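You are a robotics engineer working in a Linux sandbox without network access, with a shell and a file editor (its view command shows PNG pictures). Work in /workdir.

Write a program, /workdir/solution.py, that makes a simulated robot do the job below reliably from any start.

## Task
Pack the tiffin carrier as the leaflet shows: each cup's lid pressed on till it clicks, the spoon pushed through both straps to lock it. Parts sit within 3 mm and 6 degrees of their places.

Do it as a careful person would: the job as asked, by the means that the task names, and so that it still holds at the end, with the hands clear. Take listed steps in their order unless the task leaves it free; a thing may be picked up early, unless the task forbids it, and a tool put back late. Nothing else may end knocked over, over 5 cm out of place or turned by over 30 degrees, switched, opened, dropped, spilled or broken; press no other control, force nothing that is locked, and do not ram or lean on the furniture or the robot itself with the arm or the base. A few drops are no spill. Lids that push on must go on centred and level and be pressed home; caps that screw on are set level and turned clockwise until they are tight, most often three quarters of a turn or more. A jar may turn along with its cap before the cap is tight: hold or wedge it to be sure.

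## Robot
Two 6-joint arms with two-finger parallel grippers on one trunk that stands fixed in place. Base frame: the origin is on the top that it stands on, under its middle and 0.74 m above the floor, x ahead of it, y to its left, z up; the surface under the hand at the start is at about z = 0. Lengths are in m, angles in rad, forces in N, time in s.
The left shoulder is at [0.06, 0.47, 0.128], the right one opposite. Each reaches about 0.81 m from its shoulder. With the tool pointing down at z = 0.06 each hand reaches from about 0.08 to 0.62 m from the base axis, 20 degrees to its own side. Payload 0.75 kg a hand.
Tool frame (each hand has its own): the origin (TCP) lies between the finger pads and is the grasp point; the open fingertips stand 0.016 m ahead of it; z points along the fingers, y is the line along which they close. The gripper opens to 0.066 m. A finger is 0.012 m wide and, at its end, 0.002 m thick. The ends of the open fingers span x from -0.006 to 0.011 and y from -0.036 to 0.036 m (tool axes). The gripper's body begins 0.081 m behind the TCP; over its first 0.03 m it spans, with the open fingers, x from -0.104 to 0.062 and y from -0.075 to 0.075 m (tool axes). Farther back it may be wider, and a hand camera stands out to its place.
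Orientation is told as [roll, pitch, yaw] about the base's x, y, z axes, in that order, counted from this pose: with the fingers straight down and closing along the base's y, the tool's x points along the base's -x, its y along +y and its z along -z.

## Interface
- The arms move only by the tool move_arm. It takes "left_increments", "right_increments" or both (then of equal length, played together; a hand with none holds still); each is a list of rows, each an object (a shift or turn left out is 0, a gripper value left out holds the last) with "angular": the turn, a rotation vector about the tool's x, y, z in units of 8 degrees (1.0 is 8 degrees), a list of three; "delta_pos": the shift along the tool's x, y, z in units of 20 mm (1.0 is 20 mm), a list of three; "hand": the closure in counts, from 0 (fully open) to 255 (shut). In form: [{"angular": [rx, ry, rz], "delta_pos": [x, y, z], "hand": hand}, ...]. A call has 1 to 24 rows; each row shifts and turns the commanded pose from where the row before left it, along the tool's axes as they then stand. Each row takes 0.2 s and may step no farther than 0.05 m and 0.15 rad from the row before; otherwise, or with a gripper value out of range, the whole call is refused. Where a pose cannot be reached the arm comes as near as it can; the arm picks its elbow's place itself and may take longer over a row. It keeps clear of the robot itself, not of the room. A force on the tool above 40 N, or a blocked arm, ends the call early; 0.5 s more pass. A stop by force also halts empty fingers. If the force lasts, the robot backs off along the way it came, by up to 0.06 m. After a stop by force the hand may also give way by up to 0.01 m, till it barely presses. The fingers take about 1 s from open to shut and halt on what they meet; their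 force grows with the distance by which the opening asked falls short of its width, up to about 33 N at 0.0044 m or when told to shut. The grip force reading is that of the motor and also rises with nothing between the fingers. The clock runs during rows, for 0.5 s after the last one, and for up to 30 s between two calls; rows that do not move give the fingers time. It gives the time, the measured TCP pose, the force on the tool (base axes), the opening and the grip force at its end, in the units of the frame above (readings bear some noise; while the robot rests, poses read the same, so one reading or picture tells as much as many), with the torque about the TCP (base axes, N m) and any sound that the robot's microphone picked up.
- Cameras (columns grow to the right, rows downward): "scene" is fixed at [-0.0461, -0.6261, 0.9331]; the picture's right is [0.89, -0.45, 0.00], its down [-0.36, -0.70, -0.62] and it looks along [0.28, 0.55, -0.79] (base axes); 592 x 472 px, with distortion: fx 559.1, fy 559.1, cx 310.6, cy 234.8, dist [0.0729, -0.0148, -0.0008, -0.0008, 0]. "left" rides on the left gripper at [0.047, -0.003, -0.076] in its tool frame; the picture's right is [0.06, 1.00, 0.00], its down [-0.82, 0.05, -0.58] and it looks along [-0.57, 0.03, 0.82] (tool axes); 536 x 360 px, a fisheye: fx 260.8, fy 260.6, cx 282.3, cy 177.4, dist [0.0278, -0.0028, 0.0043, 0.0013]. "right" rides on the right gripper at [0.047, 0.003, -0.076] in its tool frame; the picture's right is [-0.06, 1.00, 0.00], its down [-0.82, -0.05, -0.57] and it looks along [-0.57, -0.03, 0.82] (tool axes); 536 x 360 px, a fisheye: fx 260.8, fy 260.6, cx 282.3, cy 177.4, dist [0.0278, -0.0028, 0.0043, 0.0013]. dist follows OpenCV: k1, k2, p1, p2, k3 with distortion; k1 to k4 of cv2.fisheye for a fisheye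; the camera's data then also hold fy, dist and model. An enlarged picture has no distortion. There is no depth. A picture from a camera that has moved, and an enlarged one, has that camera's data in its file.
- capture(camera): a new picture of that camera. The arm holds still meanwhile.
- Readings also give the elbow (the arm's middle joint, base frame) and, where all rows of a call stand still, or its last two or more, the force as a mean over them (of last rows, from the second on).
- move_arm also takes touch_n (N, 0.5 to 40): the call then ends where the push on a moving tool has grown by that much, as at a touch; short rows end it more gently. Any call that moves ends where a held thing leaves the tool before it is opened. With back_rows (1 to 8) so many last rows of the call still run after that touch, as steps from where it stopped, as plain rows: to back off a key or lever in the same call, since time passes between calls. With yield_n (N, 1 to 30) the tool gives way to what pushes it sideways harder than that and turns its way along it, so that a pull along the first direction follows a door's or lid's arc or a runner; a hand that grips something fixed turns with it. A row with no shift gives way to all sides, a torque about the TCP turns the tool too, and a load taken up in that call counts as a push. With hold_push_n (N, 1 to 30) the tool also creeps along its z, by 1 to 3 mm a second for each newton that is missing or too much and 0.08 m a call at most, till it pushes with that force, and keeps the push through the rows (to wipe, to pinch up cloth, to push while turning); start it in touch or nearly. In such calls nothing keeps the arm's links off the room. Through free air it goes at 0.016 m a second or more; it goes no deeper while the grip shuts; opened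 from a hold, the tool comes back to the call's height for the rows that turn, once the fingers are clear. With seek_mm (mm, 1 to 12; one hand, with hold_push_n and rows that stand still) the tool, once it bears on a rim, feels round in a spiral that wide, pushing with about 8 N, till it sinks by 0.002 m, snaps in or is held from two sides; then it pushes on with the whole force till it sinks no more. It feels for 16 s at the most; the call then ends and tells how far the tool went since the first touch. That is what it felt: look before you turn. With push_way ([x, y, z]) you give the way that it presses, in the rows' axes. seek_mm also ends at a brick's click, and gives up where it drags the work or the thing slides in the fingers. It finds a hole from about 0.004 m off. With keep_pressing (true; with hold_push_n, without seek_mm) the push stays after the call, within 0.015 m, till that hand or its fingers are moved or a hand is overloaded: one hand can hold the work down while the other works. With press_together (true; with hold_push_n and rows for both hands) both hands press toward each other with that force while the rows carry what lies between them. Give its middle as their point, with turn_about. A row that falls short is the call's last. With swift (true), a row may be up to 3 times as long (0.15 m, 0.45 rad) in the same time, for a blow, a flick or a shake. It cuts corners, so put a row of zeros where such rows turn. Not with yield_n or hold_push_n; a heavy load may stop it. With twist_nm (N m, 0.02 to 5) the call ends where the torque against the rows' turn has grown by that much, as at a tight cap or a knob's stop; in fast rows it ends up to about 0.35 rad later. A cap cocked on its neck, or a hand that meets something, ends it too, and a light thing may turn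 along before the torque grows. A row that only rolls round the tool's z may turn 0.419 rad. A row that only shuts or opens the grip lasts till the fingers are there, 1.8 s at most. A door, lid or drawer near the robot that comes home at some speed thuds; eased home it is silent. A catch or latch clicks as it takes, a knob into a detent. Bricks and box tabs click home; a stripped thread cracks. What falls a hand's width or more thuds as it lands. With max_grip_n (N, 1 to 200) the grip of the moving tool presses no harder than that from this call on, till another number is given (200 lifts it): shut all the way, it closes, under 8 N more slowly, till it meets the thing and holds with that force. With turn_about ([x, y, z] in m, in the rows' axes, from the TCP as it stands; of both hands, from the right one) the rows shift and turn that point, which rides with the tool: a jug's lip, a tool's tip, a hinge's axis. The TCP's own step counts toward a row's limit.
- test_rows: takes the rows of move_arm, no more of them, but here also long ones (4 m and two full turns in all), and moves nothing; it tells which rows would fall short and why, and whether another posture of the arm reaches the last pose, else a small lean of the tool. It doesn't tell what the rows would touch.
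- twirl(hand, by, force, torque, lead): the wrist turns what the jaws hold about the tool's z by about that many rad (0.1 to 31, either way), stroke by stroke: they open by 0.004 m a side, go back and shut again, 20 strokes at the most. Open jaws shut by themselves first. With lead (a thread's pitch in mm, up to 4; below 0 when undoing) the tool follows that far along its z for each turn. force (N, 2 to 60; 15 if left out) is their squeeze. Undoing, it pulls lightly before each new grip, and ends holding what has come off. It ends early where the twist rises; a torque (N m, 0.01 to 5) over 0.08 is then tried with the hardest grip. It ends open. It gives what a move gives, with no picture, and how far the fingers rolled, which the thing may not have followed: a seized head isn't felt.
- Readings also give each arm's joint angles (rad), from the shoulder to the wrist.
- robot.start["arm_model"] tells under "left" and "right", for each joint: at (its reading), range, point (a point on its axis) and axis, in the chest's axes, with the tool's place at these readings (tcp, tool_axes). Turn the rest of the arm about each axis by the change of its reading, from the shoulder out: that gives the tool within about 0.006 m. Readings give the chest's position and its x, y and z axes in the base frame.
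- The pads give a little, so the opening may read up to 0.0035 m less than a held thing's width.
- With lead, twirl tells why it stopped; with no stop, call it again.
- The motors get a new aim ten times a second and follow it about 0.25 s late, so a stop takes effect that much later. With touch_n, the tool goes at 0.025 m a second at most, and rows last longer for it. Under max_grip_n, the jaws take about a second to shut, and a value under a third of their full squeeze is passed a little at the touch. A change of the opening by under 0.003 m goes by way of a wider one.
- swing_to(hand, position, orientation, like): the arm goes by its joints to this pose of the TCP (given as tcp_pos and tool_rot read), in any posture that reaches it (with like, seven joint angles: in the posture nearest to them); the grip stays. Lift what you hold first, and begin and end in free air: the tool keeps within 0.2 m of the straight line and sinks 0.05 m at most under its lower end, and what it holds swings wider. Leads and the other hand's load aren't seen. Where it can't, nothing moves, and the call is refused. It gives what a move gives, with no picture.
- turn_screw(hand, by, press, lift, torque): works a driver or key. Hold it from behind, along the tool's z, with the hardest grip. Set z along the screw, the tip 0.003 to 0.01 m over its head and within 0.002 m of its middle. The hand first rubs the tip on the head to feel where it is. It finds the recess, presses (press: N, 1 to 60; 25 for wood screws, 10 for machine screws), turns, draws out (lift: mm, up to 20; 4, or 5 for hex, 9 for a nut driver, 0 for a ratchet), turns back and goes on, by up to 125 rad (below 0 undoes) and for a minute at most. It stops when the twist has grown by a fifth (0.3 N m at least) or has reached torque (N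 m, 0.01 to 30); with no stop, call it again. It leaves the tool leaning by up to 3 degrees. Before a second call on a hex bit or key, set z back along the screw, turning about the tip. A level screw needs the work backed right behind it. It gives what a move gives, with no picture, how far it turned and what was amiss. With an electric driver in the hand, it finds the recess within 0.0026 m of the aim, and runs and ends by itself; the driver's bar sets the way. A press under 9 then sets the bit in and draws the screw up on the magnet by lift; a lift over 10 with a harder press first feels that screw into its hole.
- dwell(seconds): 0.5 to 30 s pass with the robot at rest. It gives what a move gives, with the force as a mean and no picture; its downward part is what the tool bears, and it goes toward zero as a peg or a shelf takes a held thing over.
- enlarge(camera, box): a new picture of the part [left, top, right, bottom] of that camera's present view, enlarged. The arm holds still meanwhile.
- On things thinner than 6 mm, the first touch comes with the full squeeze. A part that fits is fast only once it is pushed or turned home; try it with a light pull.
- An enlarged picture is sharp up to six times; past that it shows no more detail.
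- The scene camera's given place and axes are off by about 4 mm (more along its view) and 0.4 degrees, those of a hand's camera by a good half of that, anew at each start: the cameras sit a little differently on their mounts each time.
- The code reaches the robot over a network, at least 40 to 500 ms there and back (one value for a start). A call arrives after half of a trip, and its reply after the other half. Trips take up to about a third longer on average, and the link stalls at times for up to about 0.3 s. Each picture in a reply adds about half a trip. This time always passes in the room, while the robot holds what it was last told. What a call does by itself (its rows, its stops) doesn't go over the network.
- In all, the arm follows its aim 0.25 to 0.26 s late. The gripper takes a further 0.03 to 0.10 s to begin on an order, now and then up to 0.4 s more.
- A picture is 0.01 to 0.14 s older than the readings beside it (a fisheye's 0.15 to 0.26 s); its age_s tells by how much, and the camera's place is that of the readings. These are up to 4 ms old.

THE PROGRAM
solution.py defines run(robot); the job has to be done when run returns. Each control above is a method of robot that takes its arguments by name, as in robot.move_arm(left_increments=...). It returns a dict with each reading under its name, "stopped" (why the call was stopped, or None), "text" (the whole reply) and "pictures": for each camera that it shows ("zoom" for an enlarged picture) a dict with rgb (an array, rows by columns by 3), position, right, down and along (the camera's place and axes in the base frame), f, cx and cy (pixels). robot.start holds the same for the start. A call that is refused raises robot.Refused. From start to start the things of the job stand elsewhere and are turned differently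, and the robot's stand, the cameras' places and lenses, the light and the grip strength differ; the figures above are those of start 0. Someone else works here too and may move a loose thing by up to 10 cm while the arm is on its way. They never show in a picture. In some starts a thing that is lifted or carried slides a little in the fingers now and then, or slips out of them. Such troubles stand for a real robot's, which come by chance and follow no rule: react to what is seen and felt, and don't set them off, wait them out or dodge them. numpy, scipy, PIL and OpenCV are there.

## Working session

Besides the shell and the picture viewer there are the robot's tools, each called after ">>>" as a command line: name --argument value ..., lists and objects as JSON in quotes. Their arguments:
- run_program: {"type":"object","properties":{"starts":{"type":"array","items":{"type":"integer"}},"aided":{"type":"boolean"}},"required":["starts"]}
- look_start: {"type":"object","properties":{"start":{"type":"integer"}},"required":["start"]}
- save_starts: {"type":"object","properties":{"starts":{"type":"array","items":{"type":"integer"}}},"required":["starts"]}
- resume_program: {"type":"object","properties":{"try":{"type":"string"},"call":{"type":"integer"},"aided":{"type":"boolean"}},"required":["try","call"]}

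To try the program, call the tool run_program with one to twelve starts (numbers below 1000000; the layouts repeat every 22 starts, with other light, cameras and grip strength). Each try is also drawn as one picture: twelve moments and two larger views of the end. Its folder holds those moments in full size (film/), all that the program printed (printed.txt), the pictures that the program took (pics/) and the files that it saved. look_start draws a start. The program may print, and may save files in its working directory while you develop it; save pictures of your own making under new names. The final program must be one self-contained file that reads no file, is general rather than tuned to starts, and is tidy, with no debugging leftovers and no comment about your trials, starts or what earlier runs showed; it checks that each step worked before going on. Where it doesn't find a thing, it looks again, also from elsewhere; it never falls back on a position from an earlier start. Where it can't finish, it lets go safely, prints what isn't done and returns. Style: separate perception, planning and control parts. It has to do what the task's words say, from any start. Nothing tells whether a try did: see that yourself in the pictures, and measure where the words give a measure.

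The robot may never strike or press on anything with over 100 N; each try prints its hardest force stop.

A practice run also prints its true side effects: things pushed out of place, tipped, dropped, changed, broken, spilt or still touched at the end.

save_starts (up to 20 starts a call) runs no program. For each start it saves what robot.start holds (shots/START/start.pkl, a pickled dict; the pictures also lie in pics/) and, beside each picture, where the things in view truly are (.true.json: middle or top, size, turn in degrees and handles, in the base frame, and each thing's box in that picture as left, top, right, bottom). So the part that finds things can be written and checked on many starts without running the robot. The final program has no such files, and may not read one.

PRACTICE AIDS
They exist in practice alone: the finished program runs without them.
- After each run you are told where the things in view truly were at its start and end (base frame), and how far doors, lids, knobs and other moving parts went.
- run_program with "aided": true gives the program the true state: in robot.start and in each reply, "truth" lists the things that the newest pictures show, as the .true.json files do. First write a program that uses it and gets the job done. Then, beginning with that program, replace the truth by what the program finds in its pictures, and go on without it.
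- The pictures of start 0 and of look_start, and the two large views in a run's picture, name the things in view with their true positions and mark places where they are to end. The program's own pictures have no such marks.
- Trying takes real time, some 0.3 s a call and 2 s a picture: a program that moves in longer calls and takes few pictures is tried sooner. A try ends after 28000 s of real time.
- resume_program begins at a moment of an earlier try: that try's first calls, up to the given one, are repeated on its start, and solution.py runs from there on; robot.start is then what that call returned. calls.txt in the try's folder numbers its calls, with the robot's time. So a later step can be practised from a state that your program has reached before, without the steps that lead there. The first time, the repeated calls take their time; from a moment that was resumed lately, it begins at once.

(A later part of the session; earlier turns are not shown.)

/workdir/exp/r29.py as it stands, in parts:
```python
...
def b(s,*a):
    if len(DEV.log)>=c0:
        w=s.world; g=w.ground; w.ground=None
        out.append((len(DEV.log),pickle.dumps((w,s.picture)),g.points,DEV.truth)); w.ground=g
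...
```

```bash
cd /workdir && cat src/40_world.py
```

```text
# ======================================================================================
# Perception: the world model
# ======================================================================================

STILL = spread(0, 0, 0, 0)
Match = namedtuple("Match", "fit slack")


class Thing:
    """A part or a camera, with its pose relative to its bearer: a limb, a thing or none."""

    def __init__(self, kind, local, bearer=None):
        self.kind, self.shape = kind, SHAPES.get(kind)
        self.local, self.bearer = local, bearer

    def pose(self):
        return base_of(self.bearer) @ self.local

    def goes_with(self, other):
        return other in (self, self.bearer) or isinstance(self.bearer, Thing) and self.bearer.goes_with(other)

    def turn(self, turn):
        self.local = self.local @ turn

    def correct(self, change):
        self.local = nudged(self.local, change)


def base_of(bearer):
    return np.eye(4) if bearer is None else bearer.pose()


def axes_of(bearer):
    """Turns a delta from the bearer's axes into the base's."""
    return np.kron(np.eye(2), base_of(bearer)[:3, :3])


def stacked(readings):
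    rows, values, noises = zip(*readings)
    return np.concatenate(rows), np.concatenate(values), block_diag(*noises)


class World:
    """A Kalman filter over the poses of things and cameras and the errors of the limbs.

    A thing that has gone missing stays among the things, as an obstacle, until it is found.
    """

    def __init__(self, start):
        self.things, self.slots, self.doubt = [], {}, np.zeros((0, 0))
        self.limbs = {name: self.enrol(Limb(name, start), Limb.DOUBT) for name in HANDS}
        self.clutter, self.ground = [], ConvexHull([*ring(0.05), self.limbs["left"].shoulder[:2, 3]])
        self.cameras = {}
        for name, data in start["pictures"].items():
            limb = self.limbs.get(name)
            camera = Thing("camera", inverse(base_of(limb)) @ camera_pose(data), limb)
            doubt = spread(2.3, 2.8, 0.25, 0.25) if limb else spread(5, 6, 0.45, 0.45)
            self.cameras[name] = self.enrol(camera, doubt)
        self.missing = [self.enrol(Thing(kind, pose()), np.zeros((6, 6)))
                        for kind, count in KIT.items() for _ in range(count)]

    def enrol(self, item, doubt):
        slot = self.slots[item] = slice(len(self.doubt), len(self.doubt) + len(doubt))
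        self.doubt = np.pad(self.doubt, (0, len(doubt)))
        self.doubt[slot, slot] = doubt
        return item

    def known(self):
        return [thing for thing in self.things if not any(map(thing.goes_with, self.missing))]

    def lost(self):
        return [thing for thing in self.things if thing in self.missing]

    def loose(self, kind):
        return [thing for thing in self.known() if thing.kind == kind and thing.bearer is None]

    def lose(self, thing):
        """Takes it that the thing is no longer where it was; if it was carried, it has fallen."""
        self.hand_over(thing, None)
        thing.local = levelled(thing.local, 0)
        self.missing.append(thing)

    def find(self, thing, place, doubt):
        """Takes a missing thing to be at this place, whatever was known of it before."""
        slot = self.slots[thing]
        self.doubt[slot] = self.doubt[:, slot] = 0
        self.doubt[slot, slot] = doubt
        thing.bearer, thing.local = None, place
        self.missing.remove(thing)
        if thing not in self.things:
            self.ground = ConvexHull(np.r_[self.ground.points, carry(place, thing.shape.skin[::12])[:, :2]])
            self.things.append(thing)
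            if thing.kind == "spoon":
                self.clutter.append((SPOON_REST, levelled(place, 0)))

    def held_by(self, limb):
        return next((thing for thing in self.things if thing.bearer is limb), None)

    def slopes(self, item, origin):
        """How the item's delta about this origin depends on the state."""
        if item is None:
            return np.zeros((6, len(self.doubt)))
        is_limb = isinstance(item, Limb)
        result = self.slopes(None if is_limb else item.bearer, origin)
        own = item.sensitivity() if is_limb else axes_of(item.bearer)
        result[:, self.slots[item]] = lever(origin - item.pose()[:3, 3]) @ own
        return result

    def surprise(self, rows, values, noise):
        return values @ np.linalg.solve(rows @ self.doubt @ rows.T + noise, values)

    def update(self, rows, values, noise):
        shared = rows @ self.doubt
        gain = np.linalg.solve(shared @ rows.T + noise, shared).T
        lessened = self.doubt - gain @ shared
        self.doubt = (lessened + lessened.T) / 2
        for item, slot in self.slots.items():
            item.correct(gain[slot] @ values)

    def loosen(self, thing, doubt):
        """Allows that the thing has moved on its bearer."""
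        axes, slot = axes_of(thing.bearer), self.slots[thing]
        self.doubt[slot, slot] += axes.T @ doubt @ axes

    def unsettle(self, limb, angles):
        """Allows that the joints' offsets have changed by about these angles."""
        index = self.slots[limb].start + np.arange(6)
        self.doubt[index, index] += np.square(angles)

    def pin(self, thing, place, doubt, reference=None):
        """Takes in that the thing stands at this place, as seen from the reference."""
        origin = thing.pose()[:3, 3]
        rows = self.slopes(thing, origin) - self.slopes(reference, origin)
        self.update(rows, difference(place, thing.pose()), doubt)

    def hand_over(self, thing, bearer):
        place = thing.pose()
        change = np.eye(len(self.doubt))
        change[self.slots[thing]] = axes_of(bearer).T @ (self.slopes(thing, place[:3, 3])
                                                         - self.slopes(bearer, place[:3, 3]))
        self.doubt = change @ self.doubt @ change.T
        thing.bearer, thing.local = bearer, inverse(base_of(bearer)) @ place

    def fixtures(self):
        return [(HEAD_POLE, pose())] + [limb.base() for limb in self.limbs.values()] + self.clutter


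class Eyes:
    """Takes pictures and corrects the world model by them."""

    def __init__(self, robot, world):
        self.robot, self.world = robot, world
        self.lenses = {name: Lens(data) for name, data in robot.start["pictures"].items()}

    def hand_picture(self, limb):
        picture = Picture(self.robot.capture(camera=limb.name)["pictures"][limb.name], limb.name)
        start = self.robot.start
        mount = inverse(Limb(limb.name, start).pose()) @ camera_pose(start["pictures"][limb.name])
        limb.read_pose(picture.read_pose @ inverse(mount))
        return picture

    def tile(self, camera, centre, width):
        size = self.lenses[camera].size
        half = size / size[0] * np.clip(width, size[0] / 6, size[0]) / 2
        centre = np.clip(centre, half, size - half)
        corners = np.r_[centre - half, centre + half].round().astype(int)
        return self.robot.enlarge(camera=camera, box=corners.tolist())["pictures"]["zoom"]

    def scene_picture(self, *things, margin=0.03):
        """An enlarged view of these things."""
        lens, view = self.lenses["scene"], inverse(self.world.cameras["scene"].pose())
        points = np.concatenate([carry(view @ thing.pose(), thing.shape.skin) for thing in things])
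        pixels = lens.project(points)
        extent = np.ptp(pixels, axis=0) + 2 * margin * lens.focal / points[:, 2].mean()
        centre = (pixels.min(axis=0) + pixels.max(axis=0)) / 2
        return Picture(self.tile("scene", centre, (extent / lens.size).max() * lens.size[0]), "scene")

    def close_ups(self, limb, point):
        """Views of a point from a hand and from the scene camera, enlarged as far as they stay sharp."""
        spots = {name: self.lenses[name].project(carry(inverse(self.world.cameras[name].pose()), point))
                 for name in (limb.name, "scene")}
        return [Picture(self.tile(name, spot, 0), name) for name, spot in spots.items()
                if self.lenses[name].shows(spot, border=-10)]

    def overview(self):
        size = self.lenses["scene"].size
        return Picture(mosaic([self.tile("scene", size * [u, v], 0.37 * size[0])
                               for u, v in itertools.product((0, 0.5, 1), repeat=2)]), "scene")

    def screens(self, picture, things=(), margin=-0.3 * MM):
        """What may hide these things in the picture."""
        world = self.world
        screens = [(*fixture, 3 * MM) for fixture in world.fixtures()]
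        for name, limb in world.limbs.items():
            if name == picture.camera:
                screens += [(*link, 1.2 * MM) for link in limb.shapes() if link[0] is not PALM]
            else:
                screens += [(*link, 3 * MM) for link in limb.shapes()]
        return screens + [(t.shape, t.pose(), margin) for t in world.known() if t not in things]

    def outline(self, picture, thing):
        return visible_outline(thing.shape, thing.pose(), picture, self.world.cameras[picture.camera].pose(),
                               self.screens(picture, [thing]))

    def match(self, picture, anchor, samples, slack):
        """Fits edge samples that go with the anchor, which may have moved within the slack."""
        world, camera = self.world, self.world.cameras[picture.camera]
        origin = samples[:, 0].mean(axis=0)
        slopes = world.slopes(anchor, origin) - world.slopes(camera, origin)
        shift = lever(origin - base_of(anchor)[:3, 3])
        return Fit(picture, camera.pose(), samples, origin,
                   slopes @ world.doubt @ slopes.T + shift @ slack @ shift.T)

    def reading(self, fit, anchor, blur=STILL):
        """Rows, values and noise for the filter; the blur is what the samples' own errors leave open."""
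        camera = self.world.cameras[fit.picture.camera]
        slopes = self.world.slopes(anchor, fit.origin) - self.world.slopes(camera, fit.origin)
        floor = np.hypot(0.2, 0.4 * fit.pixel / MM)
        noise = np.eye(6) + fit.rows @ (blur + spread(floor, floor, 0.25, 0.2)) @ fit.rows.T
        return fit.rows @ slopes, fit.values, noise

    def best_fit(self, picture, thing, slacks):
        """Fits a thing with all that it bears, trying ever wider slacks while the fit is poor.

        A short arc fits any rim, so a glimpse of a round thing gets no slack.
        """
        outlines = [self.outline(picture, part) for part in self.world.things if part.goes_with(thing)]
        samples, share = np.concatenate([outline for outline, _ in outlines]), max(share for _, share in outlines)
        if len(samples) < 16 or share < 0.15:
            return None
        if thing.kind in ROUND and share < 0.3:
            slacks = ()
        best = Match(self.match(picture, thing, samples, STILL), slacks[0] if slacks else STILL)
        for rank, slack in enumerate(slacks):
            fit = self.match(picture, thing, samples, slack)
            if fit.quality > (max(best.fit.quality + 0.08, 0.5) if rank else best.fit.quality + 0.03):
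                best = Match(fit, slack)
            if best.fit.quality > 0.6:
                break
        return best

    def accept(self, matches, thing):
        """Takes in fits, the best first, if they agree with each other and, within their slack, with the model."""
        world, doubt = self.world, self.world.doubt.copy()
        reading = stacked([self.reading(fit, thing) for fit, _ in matches])
        if world.surprise(*reading) > 6 + 4 * len(matches):
            if matches[-1].fit.quality < min(0.63, matches[0].fit.quality - 0.08):
                return False
            world.loosen(thing, max((slack for _, slack in matches), key=np.trace))
        if world.surprise(*reading) > 40:
            world.doubt = doubt
            return False
        world.update(*reading)
        return True

    def measure(self, pictures, thing, *slacks, least=0.42):
        """Corrects the pose of a thing, which may have moved within the slacks before the pictures.

        Tells whether it is there, or None if the pictures cannot show that.
        """
        matches = list(filter(None, (self.best_fit(picture, thing, slacks) for picture in pictures)))
        good = sorted((m for m in matches if m.fit.quality > least), key=lambda m: -m.fit.quality)
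        before = thing.pose()
        if not (good and (self.accept(good, thing) or self.accept(good[:1], thing))):
            return False if matches else None
        if len(slacks) > 1 and deviation(thing.pose(), before, thing.shape.skin).max() > 10 * MM:
            self.world.loosen(thing, slacks[0])
            return self.measure(pictures, thing)
        return True

    def calibrate(self, limb):
        """Takes a picture with a hand's camera and corrects that limb and the things around it."""
        picture = self.hand_picture(limb)
        self.check_mount(picture)
        self.align(picture)
        return picture

    def align(self, picture):
        """Finds where a hand's camera is from all the things that are roughly known."""
        limb = self.world.limbs[picture.camera]
        samples = np.concatenate([self.outline(picture, thing)[0] for thing in self.world.known()
                                  if not thing.goes_with(limb)] + [np.zeros((0, 4, 3))])
        if len(samples) > 30:
            fit = self.match(picture, None, samples, spread(2, 2, 0.1, 0.1))
            reading = self.reading(fit, None, spread(2, 2, 0.5, 0.5))
            if fit.quality > 0.3 and self.world.surprise(*reading) < 30:
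                self.world.update(*reading)

    def check_mount(self, picture):
        """Finds how a hand's camera sits from the fingers that it shows."""
        limb, camera = self.world.limbs[picture.camera], self.world.cameras[picture.camera]
        samples = np.concatenate([visible_outline(*finger, picture, camera.pose(), [])[0]
                                  for finger in limb.shapes()[3:]])
        blur = spread(0.2, 0.3, 0.3, 0.3)
        fit = self.match(picture, limb, samples, blur)
        reading = self.reading(fit, limb, blur)
        if fit.quality > 0.5 and self.world.surprise(*reading) < 30:
            self.world.update(*reading)
```

```bash
cd /workdir && ls runs/036_start201 runs/036_start201/film | head -40; sed -n 283,342p runs/036_start201/dev.txt | cut -c1-170; cat runs/036_start201/calls.txt | sed -n 240,270p | cut -c1-120
```

```text
runs/036_start201:
calls.txt
dev.txt
film
film.png
log.pkl
pics
printed.txt
solution.py

runs/036_start201/film:
00_0s.png
01_31s.png
02_55s.png
03_96s.png
04_123s.png
05_158s.png
06_198s.png
07_244s.png
08_305s.png
09_427s.png
10_548s.png
11_647s.png
241   341 ## INJECTED pickle cup lead 16 16 [329.2 249.  177.4]
242   342   grip 0.0 -> 0.0 25.2
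242   342 ** SETBACK -
243   343   grip 0.0 -> 0.0 25.4
244   347   mv l [329 249 278] miss [-0.3 -0.   0.9] dq [-1.2 -1.  -2.   1.3  1.8 -1.8] F [1.1, -1.4, 1.3]
244   347 ** SETBACK it has slipped out of the fingers
245   347    see chutney cup True n 60 q l72/l60 sur 4 [ 0.  0. -0.] [-0.  0. -0.] err [ 3.9 -1.8 -0.1] tilt 0.0/0
245   347    see pickle cup True n 30 q l87/l83 sur 2 [ 0.  0. -0.] [-0.  0. -0.] err [ 4.5 -0.6 -0.1] tilt 0.0/0
245   347    see chutney cup True n 60 q l78/l78 sur 3 [-0. -0. -0.] [ 0. -0. -0.] err [ 3.2 -0.8 -0.1] tilt 0.0/0
245   347    see lid True n 50 q l84/l88 sur 3 [-0.  -0.1  0. ] [0. 0. 0.] err [ 3.9 -3.1  0.1] tilt 0.0/0
245   347    see leaflet True n 105 q l84/l95 sur 5 [ 0.   0.1 -0. ] [ 0. -0. -0.] 
245   347    see spoon True n 66 q l94/l94 sur 1 [-0.   0.  -0.1] [ 0.1  0.  -0. ] err [ 4.3 -5.2  1.5] yaw -0.4 tilt 0.7/0
246   347    see chutney cup True n 108 q s88/s89 sur 1 [ 0. -0. -0.] [0. 0. 0.] err [ 3.9 -1.9 -0.1] tilt 0.0/0
246   347    see pickle cup True n 109 q s95/s96 sur 2 [-0.  -0.1 -0. ] [0.  0.  0.1] err [ 4.4 -0.8 -0.1] tilt 0.0/0
246   347    see chutney cup True n 24 q s100 sur 1 [ 0.  -0.1 -0. ] [-0. -0.  0.] err [ 3.2 -1.  -0.1] tilt 0.0/0
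246   347    see lid True n 61 q s90/s87 sur 2 [-0.   0.1  0. ] [-0.  0. -0.] err [ 3.8 -2.9  0.1] tilt 0.0/0
246   347    see chutney cup True n 106 q s92/s91 sur 1 [-0.1  0.  -0. ] [-0. -0.  0.] err [ 5.6 -2.1 -0.1] tilt 0.0/0
249   356   mv l [299 471 309] miss [-0.6  0.7 -0.6] dq [ 3.  -2.1  3.8 -0.  -1.1  3.9] F [-2.3, -1.1, -3.4]
250   356    see frame True n 861 q s80/s80 sur 0 [0.  0.1 0. ] [ 0.  -0.   0.1] err [ 4.9 -2.8  0.1] yaw -0.4 tilt 0.1/0
259   356    see chutney cup True n 84 q s91/s92 sur 0 [ 0. -0. -0.] [0. 0. 0.] err [ 3.9 -1.9 -0.1] tilt 0.0/0
259   356    see pickle cup True n 86 q s92/s91 sur 1 [-0. -0. -0.] [ 0. -0.  0.] err [ 4.3 -0.8 -0.1] tilt 0.0/0
259   356    see chutney cup True n 84 q s91/s89 sur 1 [ 0. -0. -0.] [0. 0. 0.] err [ 3.2 -1.1 -0.1] tilt 0.0/0
259   356    see lid True n 68 q s90/s90 sur 1 [-0.  0.  0.] [-0.  0.  0.] err [ 3.8 -2.9  0.1] tilt 0.0/0
259   356    see chutney cup True n 83 q s89/s88 sur 0 [-0.  0.  0.] [-0. -0.  0.] err [ 5.5 -2.1 -0.1] tilt 0.0/0
259   356    see leaflet True n 536 q s74/s83 sur 26 [-0.6 -3.1 -0. ] [-0.   0.  -0.3] 
259   356    see spoon True n 123 q s95/s98 sur 1 [-0.2  0.2  0.2] [0.1 0.  0. ] err [ 3.4 -4.4  2.7] yaw -0.4 tilt 0.4/0
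261   369   mv l [300 470 311] miss [0.  0.1 0.7] dq [ 3.  -2.  -0.8 -2.9 -1.4  3.3] F [-3.8, 1.0, -6.5]
262   372   grip 66.0 -> 65.7 0.1
263   372    fit left mount n 196 q 0.79 sur 1 [-0.1 -0.1 -0.  -0.5  1.4 -1.3]
263   372    fit left align n 604 q 0.65 sur 1 [-0.1  0.5  0.8 -0.8 -0.7  1.8]
263   372    see leaflet True n 126 q l92/l95 sur 3 [ 0.2  0.2 -0. ] [0. 0. 0.] 
263   372    see spoon True n 42 q l100/l100 sur 1 [-0.  0.  0.] [ 0. -0.  0.] err [ 3.4 -4.4  2.7] yaw -0.3 tilt 0.4/0
266   380   mv r [ 361 -331  310] miss [ 1.2 -1.3 -0.1] dq [-4.8  4.  -4.4 -0.8  3.8  0. ] F [3.5, -0.5, 2.3]
267   380    fit right mount n 196 q 0.79 sur 1 [-0.  -0.  -0.  -2.3  2.1  0.9]
267   380    fit right align n 568 q 0.77 sur 1 [ 0.5  0.2 -0.   0.5 -0.1  2.5]
267   380    see leaflet True n 153 q r83/r90 sur 3 [-0.1  0.1  0. ] [-0.  -0.  -0.1] 
267   380    see spoon True n 67 q r91/r93 sur 0 [0. 0. 0.] [-0. -0. -0.] err [ 3.4 -4.3  2.7] yaw -0.4 tilt 0.4/0
267   380 == plan pickle cup at [ 608. -542.] by right cost 10.7/0.0 w 3 lean 0 RELAY [180. -40.] cpu 3
269   391   mv r [ 538 -532  301] miss [-0.2  1.5 -1.7] dq [ 2.8 -0.6  6.4  0.6 -1.5  5.3] F [3.8, -0.6, 1.5]
270   391    see frame True n 727 q s81/s81 sur 0 [0.  0.1 0. ] [ 0. -0.  0.] err [ 4.8 -2.7  0.1] yaw -0.4 tilt 0.1/0
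271   395   mv r [ 582 -540  110] miss [-0.5 -0.9  0.4] dq [-2.8 -4.8  7.2  2.3 -5.6 -3.6] F [-4.2, 0.2, -3.2]
272   396   grip 66.0 -> 66.1 0.0
273   396    fit right mount n 196 q 0.73 sur 0 [ 0.  -0.   0.1 -1.5 -0.8  0.6]
273   396    fit right align n 307 q 0.58 sur 3 [ 4.2  2.3  4.3 10.4 -0.2 -0.6]
273   396    see pickle cup False n 84 q r22/r23/r46 sur 3 [0. 0. 0.] [0. 0. 0.] err far
274   396 ** SETBACK it is not where it was
279   410   mv r [  62 -880  310] miss [1.8 0.4 0.1] dq [ 3.2 -4.6  6.1  2.5 -4.9  3.7] F [0.2, -7.4, 5.7]
280   410    see frame True n 861 q s80/s80 sur 0 [0.  0.1 0. ] [ 0. -0.  0.] err [ 4.9 -2.7  0.1] yaw -0.4 tilt 0.1/0
291   422   mv l [300 469 310] miss [-0.2 -1.1  0.5] dq [-4.  -0.1 -1.6 -0.9  1.6 -2.3] F [1.1, 1.6, 2.3]
292   422    fit left mount n 196 q 0.80 sur 1 [-0.  -0.1  0.  -0.5  1.4 -1.2]
292   422    fit left align n 607 q 0.65 sur 1 [-0.5 -0.6  0.4 -0.2 -0.4 -0.2]
295   430   mv r [ 361 -331  309] miss [ 1.2 -1.5 -0.9] dq [-5.   0.9  2.  -1.  -2.6 -0.5] F [3.8, 2.5, 3.3]
296   430    fit right mount n 196 q 0.78 sur 1 [ 0.  -0.  -0.  -1.7  2.4  0.3]
296   430    fit right align n 570 q 0.77 sur 0 [-0.1 -0.1 -0.2  0.4  0.1  1.7]
298   436   mv r [ 281 -420  311] miss [ 0.6 -0.3  1.4] dq [-2.2  1.4 -6.4  0.8  2.8  0.8] F [0.3, -1.6, 0.8]
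299   436    fit right mount n 196 q 0.74 sur 0 [ 0.  -0.   0.   0.1  1.8  0.8]
299   436    fit right align n 488 q 0.65 sur 8 [ 2.5  2.4  0.6  0.7 -1.2  3.7]
299   436 == plan pickle cup NONE cpu 0
299   436 == stroke [ 621.1 -556.1] [ 518.4 -350.8] yaw -147 cpu 155
299   436 == plan spoon at [545.  70.] by right cost 7.9/4.5 w 32 lean -38 RELAY [ 463. -411.] cpu 1
240 336.8 s enlarge
241 341.4 s move_arm
242 342.4 s move_arm
243 343.3 s move_arm
244 346.6 s move_arm
245 346.8 s capture
246 348.0 s enlarge
247 349.9 s swing_to
248 353.2 s move_arm
249 356.4 s move_arm
250 356.6 s enlarge
251 361.2 s enlarge
252 361.4 s enlarge
253 361.6 s enlarge
254 361.8 s enlarge
255 362.0 s enlarge
256 362.2 s enlarge
257 362.4 s enlarge
258 362.6 s enlarge
259 362.8 s enlarge
260 368.0 s swing_to
261 369.4 s move_arm
262 371.9 s move_arm
263 372.0 s capture
264 373.5 s swing_to
265 377.1 s move_arm
266 380.3 s move_arm
267 380.4 s capture
268 387.2 s swing_to
269 390.9 s move_arm
270 391.0 s enlarge
```

```bash
cd /workdir && cat exp/r29.py exp/r30.py exp/r31.py tools/pics.py tools/replay.py
```

```text
# state of the world at a call plus the later search pictures -> /tmp/st_RUN.pkl
exec(open('/workdir/tools/replay.py').read())
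name,c0,c1=sys.argv[1],int(sys.argv[2]),int(sys.argv[3]); load(name)
import copy
out=[]
def b(s,*a):
    if len(DEV.log)>=c0:
        w=s.world; g=w.ground; w.ground=None
        out.append((len(DEV.log),pickle.dumps((w,s.picture)),g.points,DEV.truth)); w.ground=g
wrap(Search,'run',None,b)
R=Replay(name,c1)
try: run(R)
except Halt: pass
pickle.dump((R.start,out),open('/tmp/st_%s.pkl'%name,'wb')); print([o[0] for o in out])
exec(open('/workdir/solution.py').read())
start,out=pickle.load(open('/tmp/st_035_start207.pkl','rb'))
class R: pass
R.start=start
for c,blob,g,DEV.truth in out[1:3]:
    w,pic=pickle.loads(blob); w.ground=ConvexHull(g)
    eyes=Eyes(R,w); T=Tracker(eyes); w.missing.remove(T.frame)
    tier=next(t for t in w.things if t.kind=='rice tier')
    print(c,tier.bearer,[t.kind for t in w.missing])
    w.lose(tier)
    for k in range(2):
        try: print(T.check_frame(pic))
        except Setback as e: print(e)
    Search(eyes,pic).run(0.005); print([t.kind for t in w.missing],terr(tier),terr(T.frame),tier.pose()[:3,3]*1e3)
    print(desc(tier,Planner(w).transfer(tier,tier_seat(T.frame,0),grasps_for(tier))))
print('\n'.join(DEV.lines))
start,out=pickle.load(open('/tmp/st_032_start182.pkl','rb'))
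c,blob,g,DEV.truth=out[3]
w,pic=pickle.loads(blob); w.ground=ConvexHull(g); P=Planner(w)
cup=w.missing[0]; dish=max((t for t in w.things if t.kind in TIERS),key=lambda t:t.pose()[2,3])
for x,y in (0.496,0.0),(0.35,0.1),(0.3,-0.1),(0.35,0.35):
    res=[]
    for yaw in range(0,360,45):
        cup.local=pose([x,y,0],rot_z(yaw*DEG))@pose(UP*24.2*MM,rot_y(84.5*DEG))
        tr=P.transfer(cup,cup_seat(dish,CUP_BEARINGS[1]+np.pi),grasps_for(cup))
        if not tr.limb: tr=P.transfer(cup,cup_seat(dish,CUP_BEARINGS[1]),grasps_for(cup))
        res.append('%s%.0f/w%.0f'%(tr.limb.name[0],tr.cost,tr.grasp.width*1e3) if tr.limb else '-')
    print(x,y,res,flush=True)
exec(open('/workdir/solution.py').read())
class R: pass
R.start,out=pickle.load(open('/tmp/st_032_start182.pkl','rb'))

for c,blob,g,DEV.truth in out:
    w,pic=pickle.loads(blob); w.ground=ConvexHull(g); cup=w.missing[0]; t=time.time()
    T=Tracker.__new__(Tracker); T.eyes=Eyes(R,w); T.world=w; T.frame=next(t for t in w.things if t.kind=='frame'); T.take_stock(pic); print(c,pic.camera,len(w.missing),terr(cup),'%.1fs'%(time.time()-t))
    if c==561:
        dish=max((t for t in w.things if t.kind in TIERS),key=lambda t:t.pose()[2,3])
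        print([terr(t) for t in w.loose('chutney cup')],[desc(cup,Planner(w).transfer(cup,cup_seat(dish,CUP_BEARINGS[1]+s),grasps_for(cup))) for s in (0,np.pi)])
# pics.py RUN cols scale call...
import sys
exec(open('/workdir/tools/replay.py').read())
start,log=loadlog(sys.argv[1]); ns=[int(a) for a in sys.argv[4:]]
def g(n):
    im=cv2.imread(list(log[n-1][2]['pictures'].values())[0]['file']); return np.clip(im*min(2.5,220/np.percentile(im,98)),0,255).astype(np.uint8)
cv2.imwrite('/tmp/a.png',mont([g(n) for n in ns],int(sys.argv[2]),float(sys.argv[3]),[str(n) for n in ns]))
# replays a try's replies through its own program (or the present one); use: exec(open(..).read()) then play(run, ...)
import sys,pickle,json,glob,numpy as np,cv2
sys.path.insert(0,'/workdir/tools')
from mont import mont
class Halt(BaseException): pass
def load(run,own=True):
    f=f'/workdir/runs/{run}/solution.py' if own else '/workdir/solution.py'
    exec(compile(open(f).read(),f,'exec'),globals())
def loadlog(run):
    start,log=pickle.load(open(f'/workdir/runs/{run}/log.pkl','rb'))
    files=sorted((f for f in glob.glob(f'/workdir/runs/{run}/pics/*.png') if '/000_' not in f),key=lambda f:int(f.split('/')[-1].split('_')[0])); k=0
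    for name,kw,d in log:
        for c,p in d['pictures'].items(): p['file']=files[k] if k<len(files) else None; k+=1
    return start,log
def withrgb(p):
    im=cv2.imdecode(p['png'],1) if 'png' in p else cv2.imread(p['file'])
    return dict(p,rgb=im[...,::-1].copy())
class Replay:
    class Refused(Exception): pass
    def __init__(s,run,stop=None):
        s.start,s.log=loadlog(run); s.i=0; s.stop=stop or len(s.log)
    def __getattr__(s,name):
        def f(**kw):
            if s.i>=s.stop: raise Halt()
            n,k,d=s.log[s.i]
            if n!=name: print('DIVERGED at',s.i,n,name); raise Halt()
            s.i+=1
            return dict(d,pictures={c:withrgb(p) for c,p in d['pictures'].items()})
        return f
def dots(im,uv,col=(0,255,255),k=1,r=12):
    for u in uv:
        if abs(u).max()<5000: cv2.circle(im,(int((u[0]+.5)*k*16-8),int((u[1]+.5)*k*16-8)),r,col,-1,cv2.LINE_AA,4)
def bgr(rgb,k=1,gain=1.0): return cv2.resize(np.clip(rgb[...,::-1]*float(gain),0,255).astype(np.uint8),None,fx=k,fy=k,interpolation=cv2.INTER_CUBIC if k>=1 else cv2.INTER_AREA)
def play(name,stop=None,show=(),k=1.4,cols=2):
    ims={}; keep={}
    def hook(picture,anchor,fit):
        n=len(DEV.log); keep['picture']=picture
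        if n in show:
            if n not in ims: ims[n]=bgr(picture.rgb,k,min(2.5,200/np.percentile(picture.rgb,97)))
            px=fit.projection(fit.delta)[0]
            dots(ims[n],px[fit.hits>0],(0,255,255),k); dots(ims[n],px[fit.hits==0],(255,0,255),k)
    DEV.hook=hook; DEV.log=[]; DEV.lines=[]
    init=Handler.__init__
    def g(s,*a): init(s,*a); keep['P']=s
    Handler.__init__=g
    try: run(Replay(name,stop or (max(show) if show else None)))
    except Halt: pass
    Handler.__init__=init
    if ims: cv2.imwrite('/workdir/v/a.png',mont(list(ims.values()),min(cols,len(ims)),1,[str(n) for n in ims]))
    return keep
def crops(name,wanted,size=420,cols=4,stop=None):
    """wanted: {call: kind}; draws each fit enlarged"""
    ims=[];labels=[]
    def hook(picture,anchor,fit):
        n=len(DEV.log)
        if getattr(anchor,'kind','-')==wanted.get(n):
            px=fit.projection(fit.delta)[0]; c=(px.min(0)+px.max(0))/2; h=np.ptp(px,axis=0).max()*.58; k=size/2/h
            im=cv2.warpAffine(picture.rgb,np.c_[np.eye(2)*k,size/2-c*k],(size,size),flags=cv2.INTER_CUBIC); im=bgr(im,1,min(3,220/np.percentile(im,99)))
            q=(px-c)*k+size/2; dots(im,q[fit.hits>0],(0,255,255),1,16); dots(im,q[fit.hits==0],(255,0,255),1,16); ims.append(im); labels.append('%d q%.2f'%(n,fit.quality))
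    DEV.hook=hook; DEV.log=[]; DEV.lines=[]
    try: run(Replay(name,max(wanted)))
    except Halt: pass
    cv2.imwrite('/workdir/v/a.png',mont(ims,min(cols,len(ims)),1,labels))
```

```bash
cd /workdir && python3 tools/pics.py 036_start201 3 0.9 245 246 250 267 273 && cp /tmp/a.png /tmp/b.png && python3 tools/pics.py 036_start219 3 0.9 626 627 631
```

```text
(no output)
```

View /tmp/b.png

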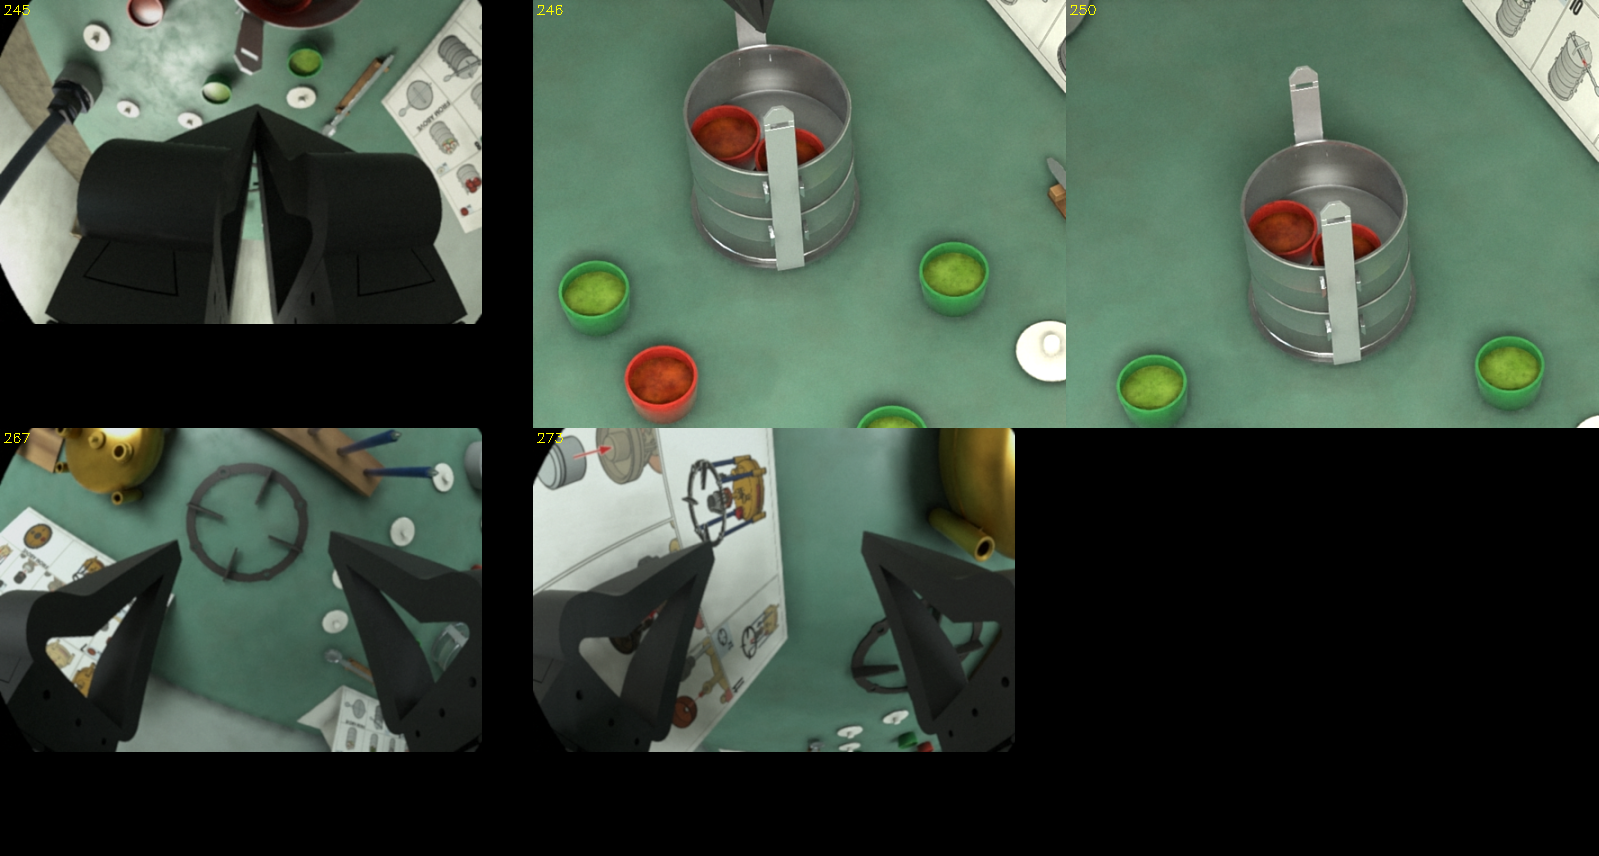

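View /tmp/a.png

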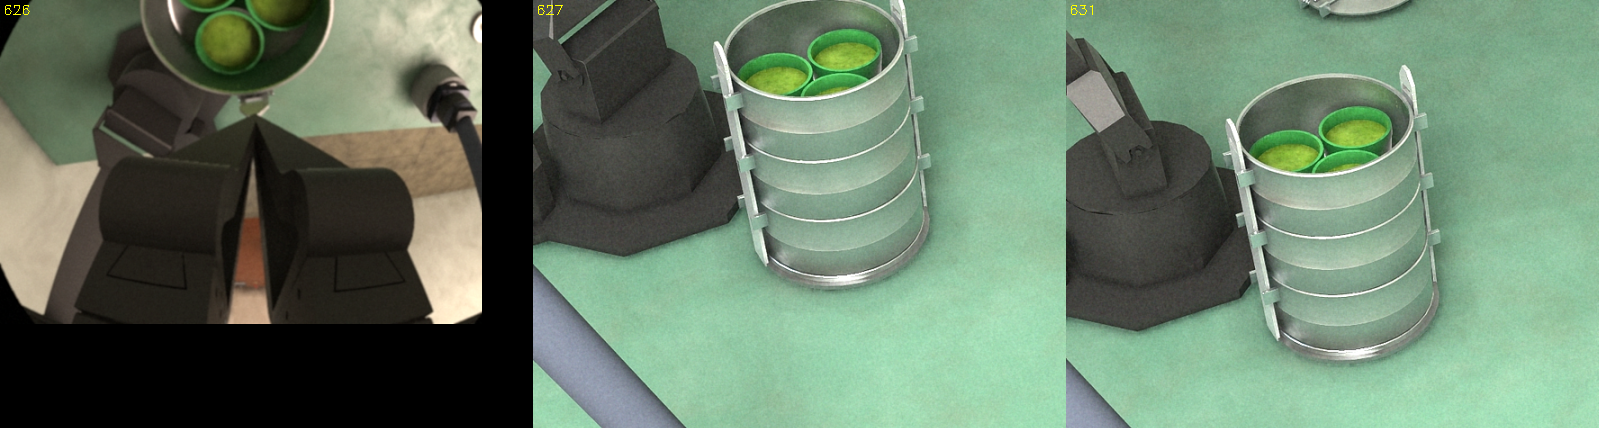

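```bash
cd /workdir && export OMP_NUM_THREADS=1 OPENBLAS_NUM_THREADS=1; cat exp/r28.py; grep -l "slipped out" runs/0[0-3]*/dev.txt | grep -v 036 | while read f; do echo $f $(grep -c "slipped out" $f) $(grep "slipped\|left the tool" $(dirname $f)/printed.txt | cut -d: -f1 | tr '\n' ','); done; ls runs | grep -v 036 | awk -F_ '$1>=22' | wc -l
```

```text
import glob,pickle,re,numpy as np
n=0
for f in sorted(glob.glob('runs/*/dev.txt')):
    t=open(f).read()
    if t.count('== plan')<5 or '034' in f: continue
    n+=1
    for m in re.finditer(r'^ *(\d+) +\d+ \*\* SETBACK it has slipped',t,re.M):
        c=int(m[1]); kind=re.findall(r'== plan ([a-z ]+?) at',t[:m.start()])[-1]
        s,l=pickle.load(open(f.replace('dev.txt','log.pkl'),'rb'))
        tilted=set()
        for i in range(c,min(c+25,len(l))):
            for x in l[i][2].get('truth',[]):
                if x['tilt']>18 and ('cup' in x['name'] or 'tier' in x['name'] or 'cover' in x['name'] or 'spoon' in x['name']): tilted.add((x['name'],x['tilt']))
        h=max(l[c-1][2][a+'_tcp_pos'][2] for a in('left','right') if l[c-1][2][a+'_grip_width']<0.002)
        print(f[5:-8],c,kind,'z %.2f'%h,list(tilted)[:2])
print(n)
runs/013_start17/dev.txt 1 rice tier,rice tier,
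runs/013_start3/dev.txt 1 spoon,spoon,
runs/018_start80/dev.txt 1 spoon,
runs/021_start73/dev.txt 2 rice tier,rice tier,empty tier,empty tier,
runs/023_start94/dev.txt 2 pickle cup,pickle cup,empty tier,empty tier,
runs/023_start96/dev.txt 1 rice tier,rice tier,
runs/023_start99/dev.txt 4 spoon,spoon,spoon,spoon,spoon,spoon,
runs/024_start116/dev.txt 2 pickle cup,pickle cup,pickle cup,pickle cup,
runs/024_start117/dev.txt 2 chutney cup,chutney cup,chutney cup,chutney cup,
runs/024_start118/dev.txt 1 chutney cup,chutney cup,
runs/024_start121/dev.txt 1
runs/024_start127/dev.txt 1 chutney cup,chutney cup,
runs/025_start140/dev.txt 4 spoon,spoon,spoon,spoon,spoon,spoon,cover,cover,
runs/025_start144/dev.txt 1 spoon,spoon,spoon,
runs/025_start146/dev.txt 1 cover,cover,
runs/025_start147/dev.txt 1 cover,cover,
runs/025_start153/dev.txt 1 pickle cup,pickle cup,
runs/026_start111/dev.txt 1
runs/026_start137/dev.txt 1
runs/027_start110/dev.txt 3
runs/027_start111/dev.txt 1
runs/027_start145/dev.txt 4
runs/028_start140/dev.txt 2 spoon,spoon,spoon,spoon,
runs/028_start146/dev.txt 1 empty tier,empty tier,
runs/028_start166/dev.txt 1 pickle cup,pickle cup,
runs/028_start171/dev.txt 1 pickle cup,pickle cup,
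runs/030_start124/dev.txt 1
runs/032_start182/dev.txt 1 chutney cup,chutney cup,
runs/032_start183/dev.txt 1 pickle cup,pickle cup,
runs/035_start191/dev.txt 1 cover,cover,
runs/035_start197/dev.txt 2 pickle cup,pickle cup,pickle cup,chutney cup,chutney cup,
runs/035_start207/dev.txt 1 rice tier,
runs/035_start209/dev.txt 2 chutney cup,chutney cup,chutney cup,chutney cup,
93
```

```bash
cd /workdir && export OMP_NUM_THREADS=1 OPENBLAS_NUM_THREADS=1; grep -n 'INJECT\|SETBACK' runs/036_start210/dev.txt | tail -4;  grep -n 'INJECT\|SETBACK' runs/036_start211/dev.txt | tail -5; (python3 exp/r29.py 036_start219 626 632 > /tmp/o1 2>&1 &  python3 exp/r29.py 036_start201 245 268 >/tmp/o2 2>&1; wait); tail -n1 /tmp/o1 /tmp/o2
```

```text
83: 79   112 ** SETBACK it has slipped out of the fingers
145:133   195 ## INJECTED empty tier carry 22 26 [240.2 270.5 286.6]
147:134   196 ** SETBACK -
150:136   198 ** SETBACK it has slipped out of the fingers
29: 41    77 ## INJECTED rice tier carry 20 26 [253.3 191.4 316.4]
31: 42    78 ** SETBACK -
33: 43    79 ** SETBACK it has slipped out of the fingers
44: 48    88 ** SETBACK the frame has been moved
==> /tmp/o1 <==
[626, 627, 631]

==> /tmp/o2 <==
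[245, 246, 250, 259, 263, 267]
```

```bash
cd /workdir && export OMP_NUM_THREADS=1 OPENBLAS_NUM_THREADS=1; (python3 exp/r29.py 036_start210 136 175 > /tmp/o1 2>&1 &  python3 exp/r29.py 036_start211 43 90 >/tmp/o2 2>&1; wait); tail -n1 /tmp/o1 /tmp/o2; python3 tools/pics.py 036_start210 2 0.9 137 138 && cp /tmp/a.png /tmp/b.png && python3 tools/pics.py 036_start211 2 0.9 44 45 && python3 -c "
import cv2,numpy as np
a=cv2.imread('/tmp/a.png');b=cv2.imread('/tmp/b.png');cv2.imwrite('/tmp/a.png',np.vstack([b,a]))"
```

```text
==> /tmp/o1 <==
[137, 138, 141, 150, 154, 158, 161, 165, 174]

==> /tmp/o2 <==
[44, 45, 49, 50, 51, 60, 64, 68, 71, 75, 84, 87]
```

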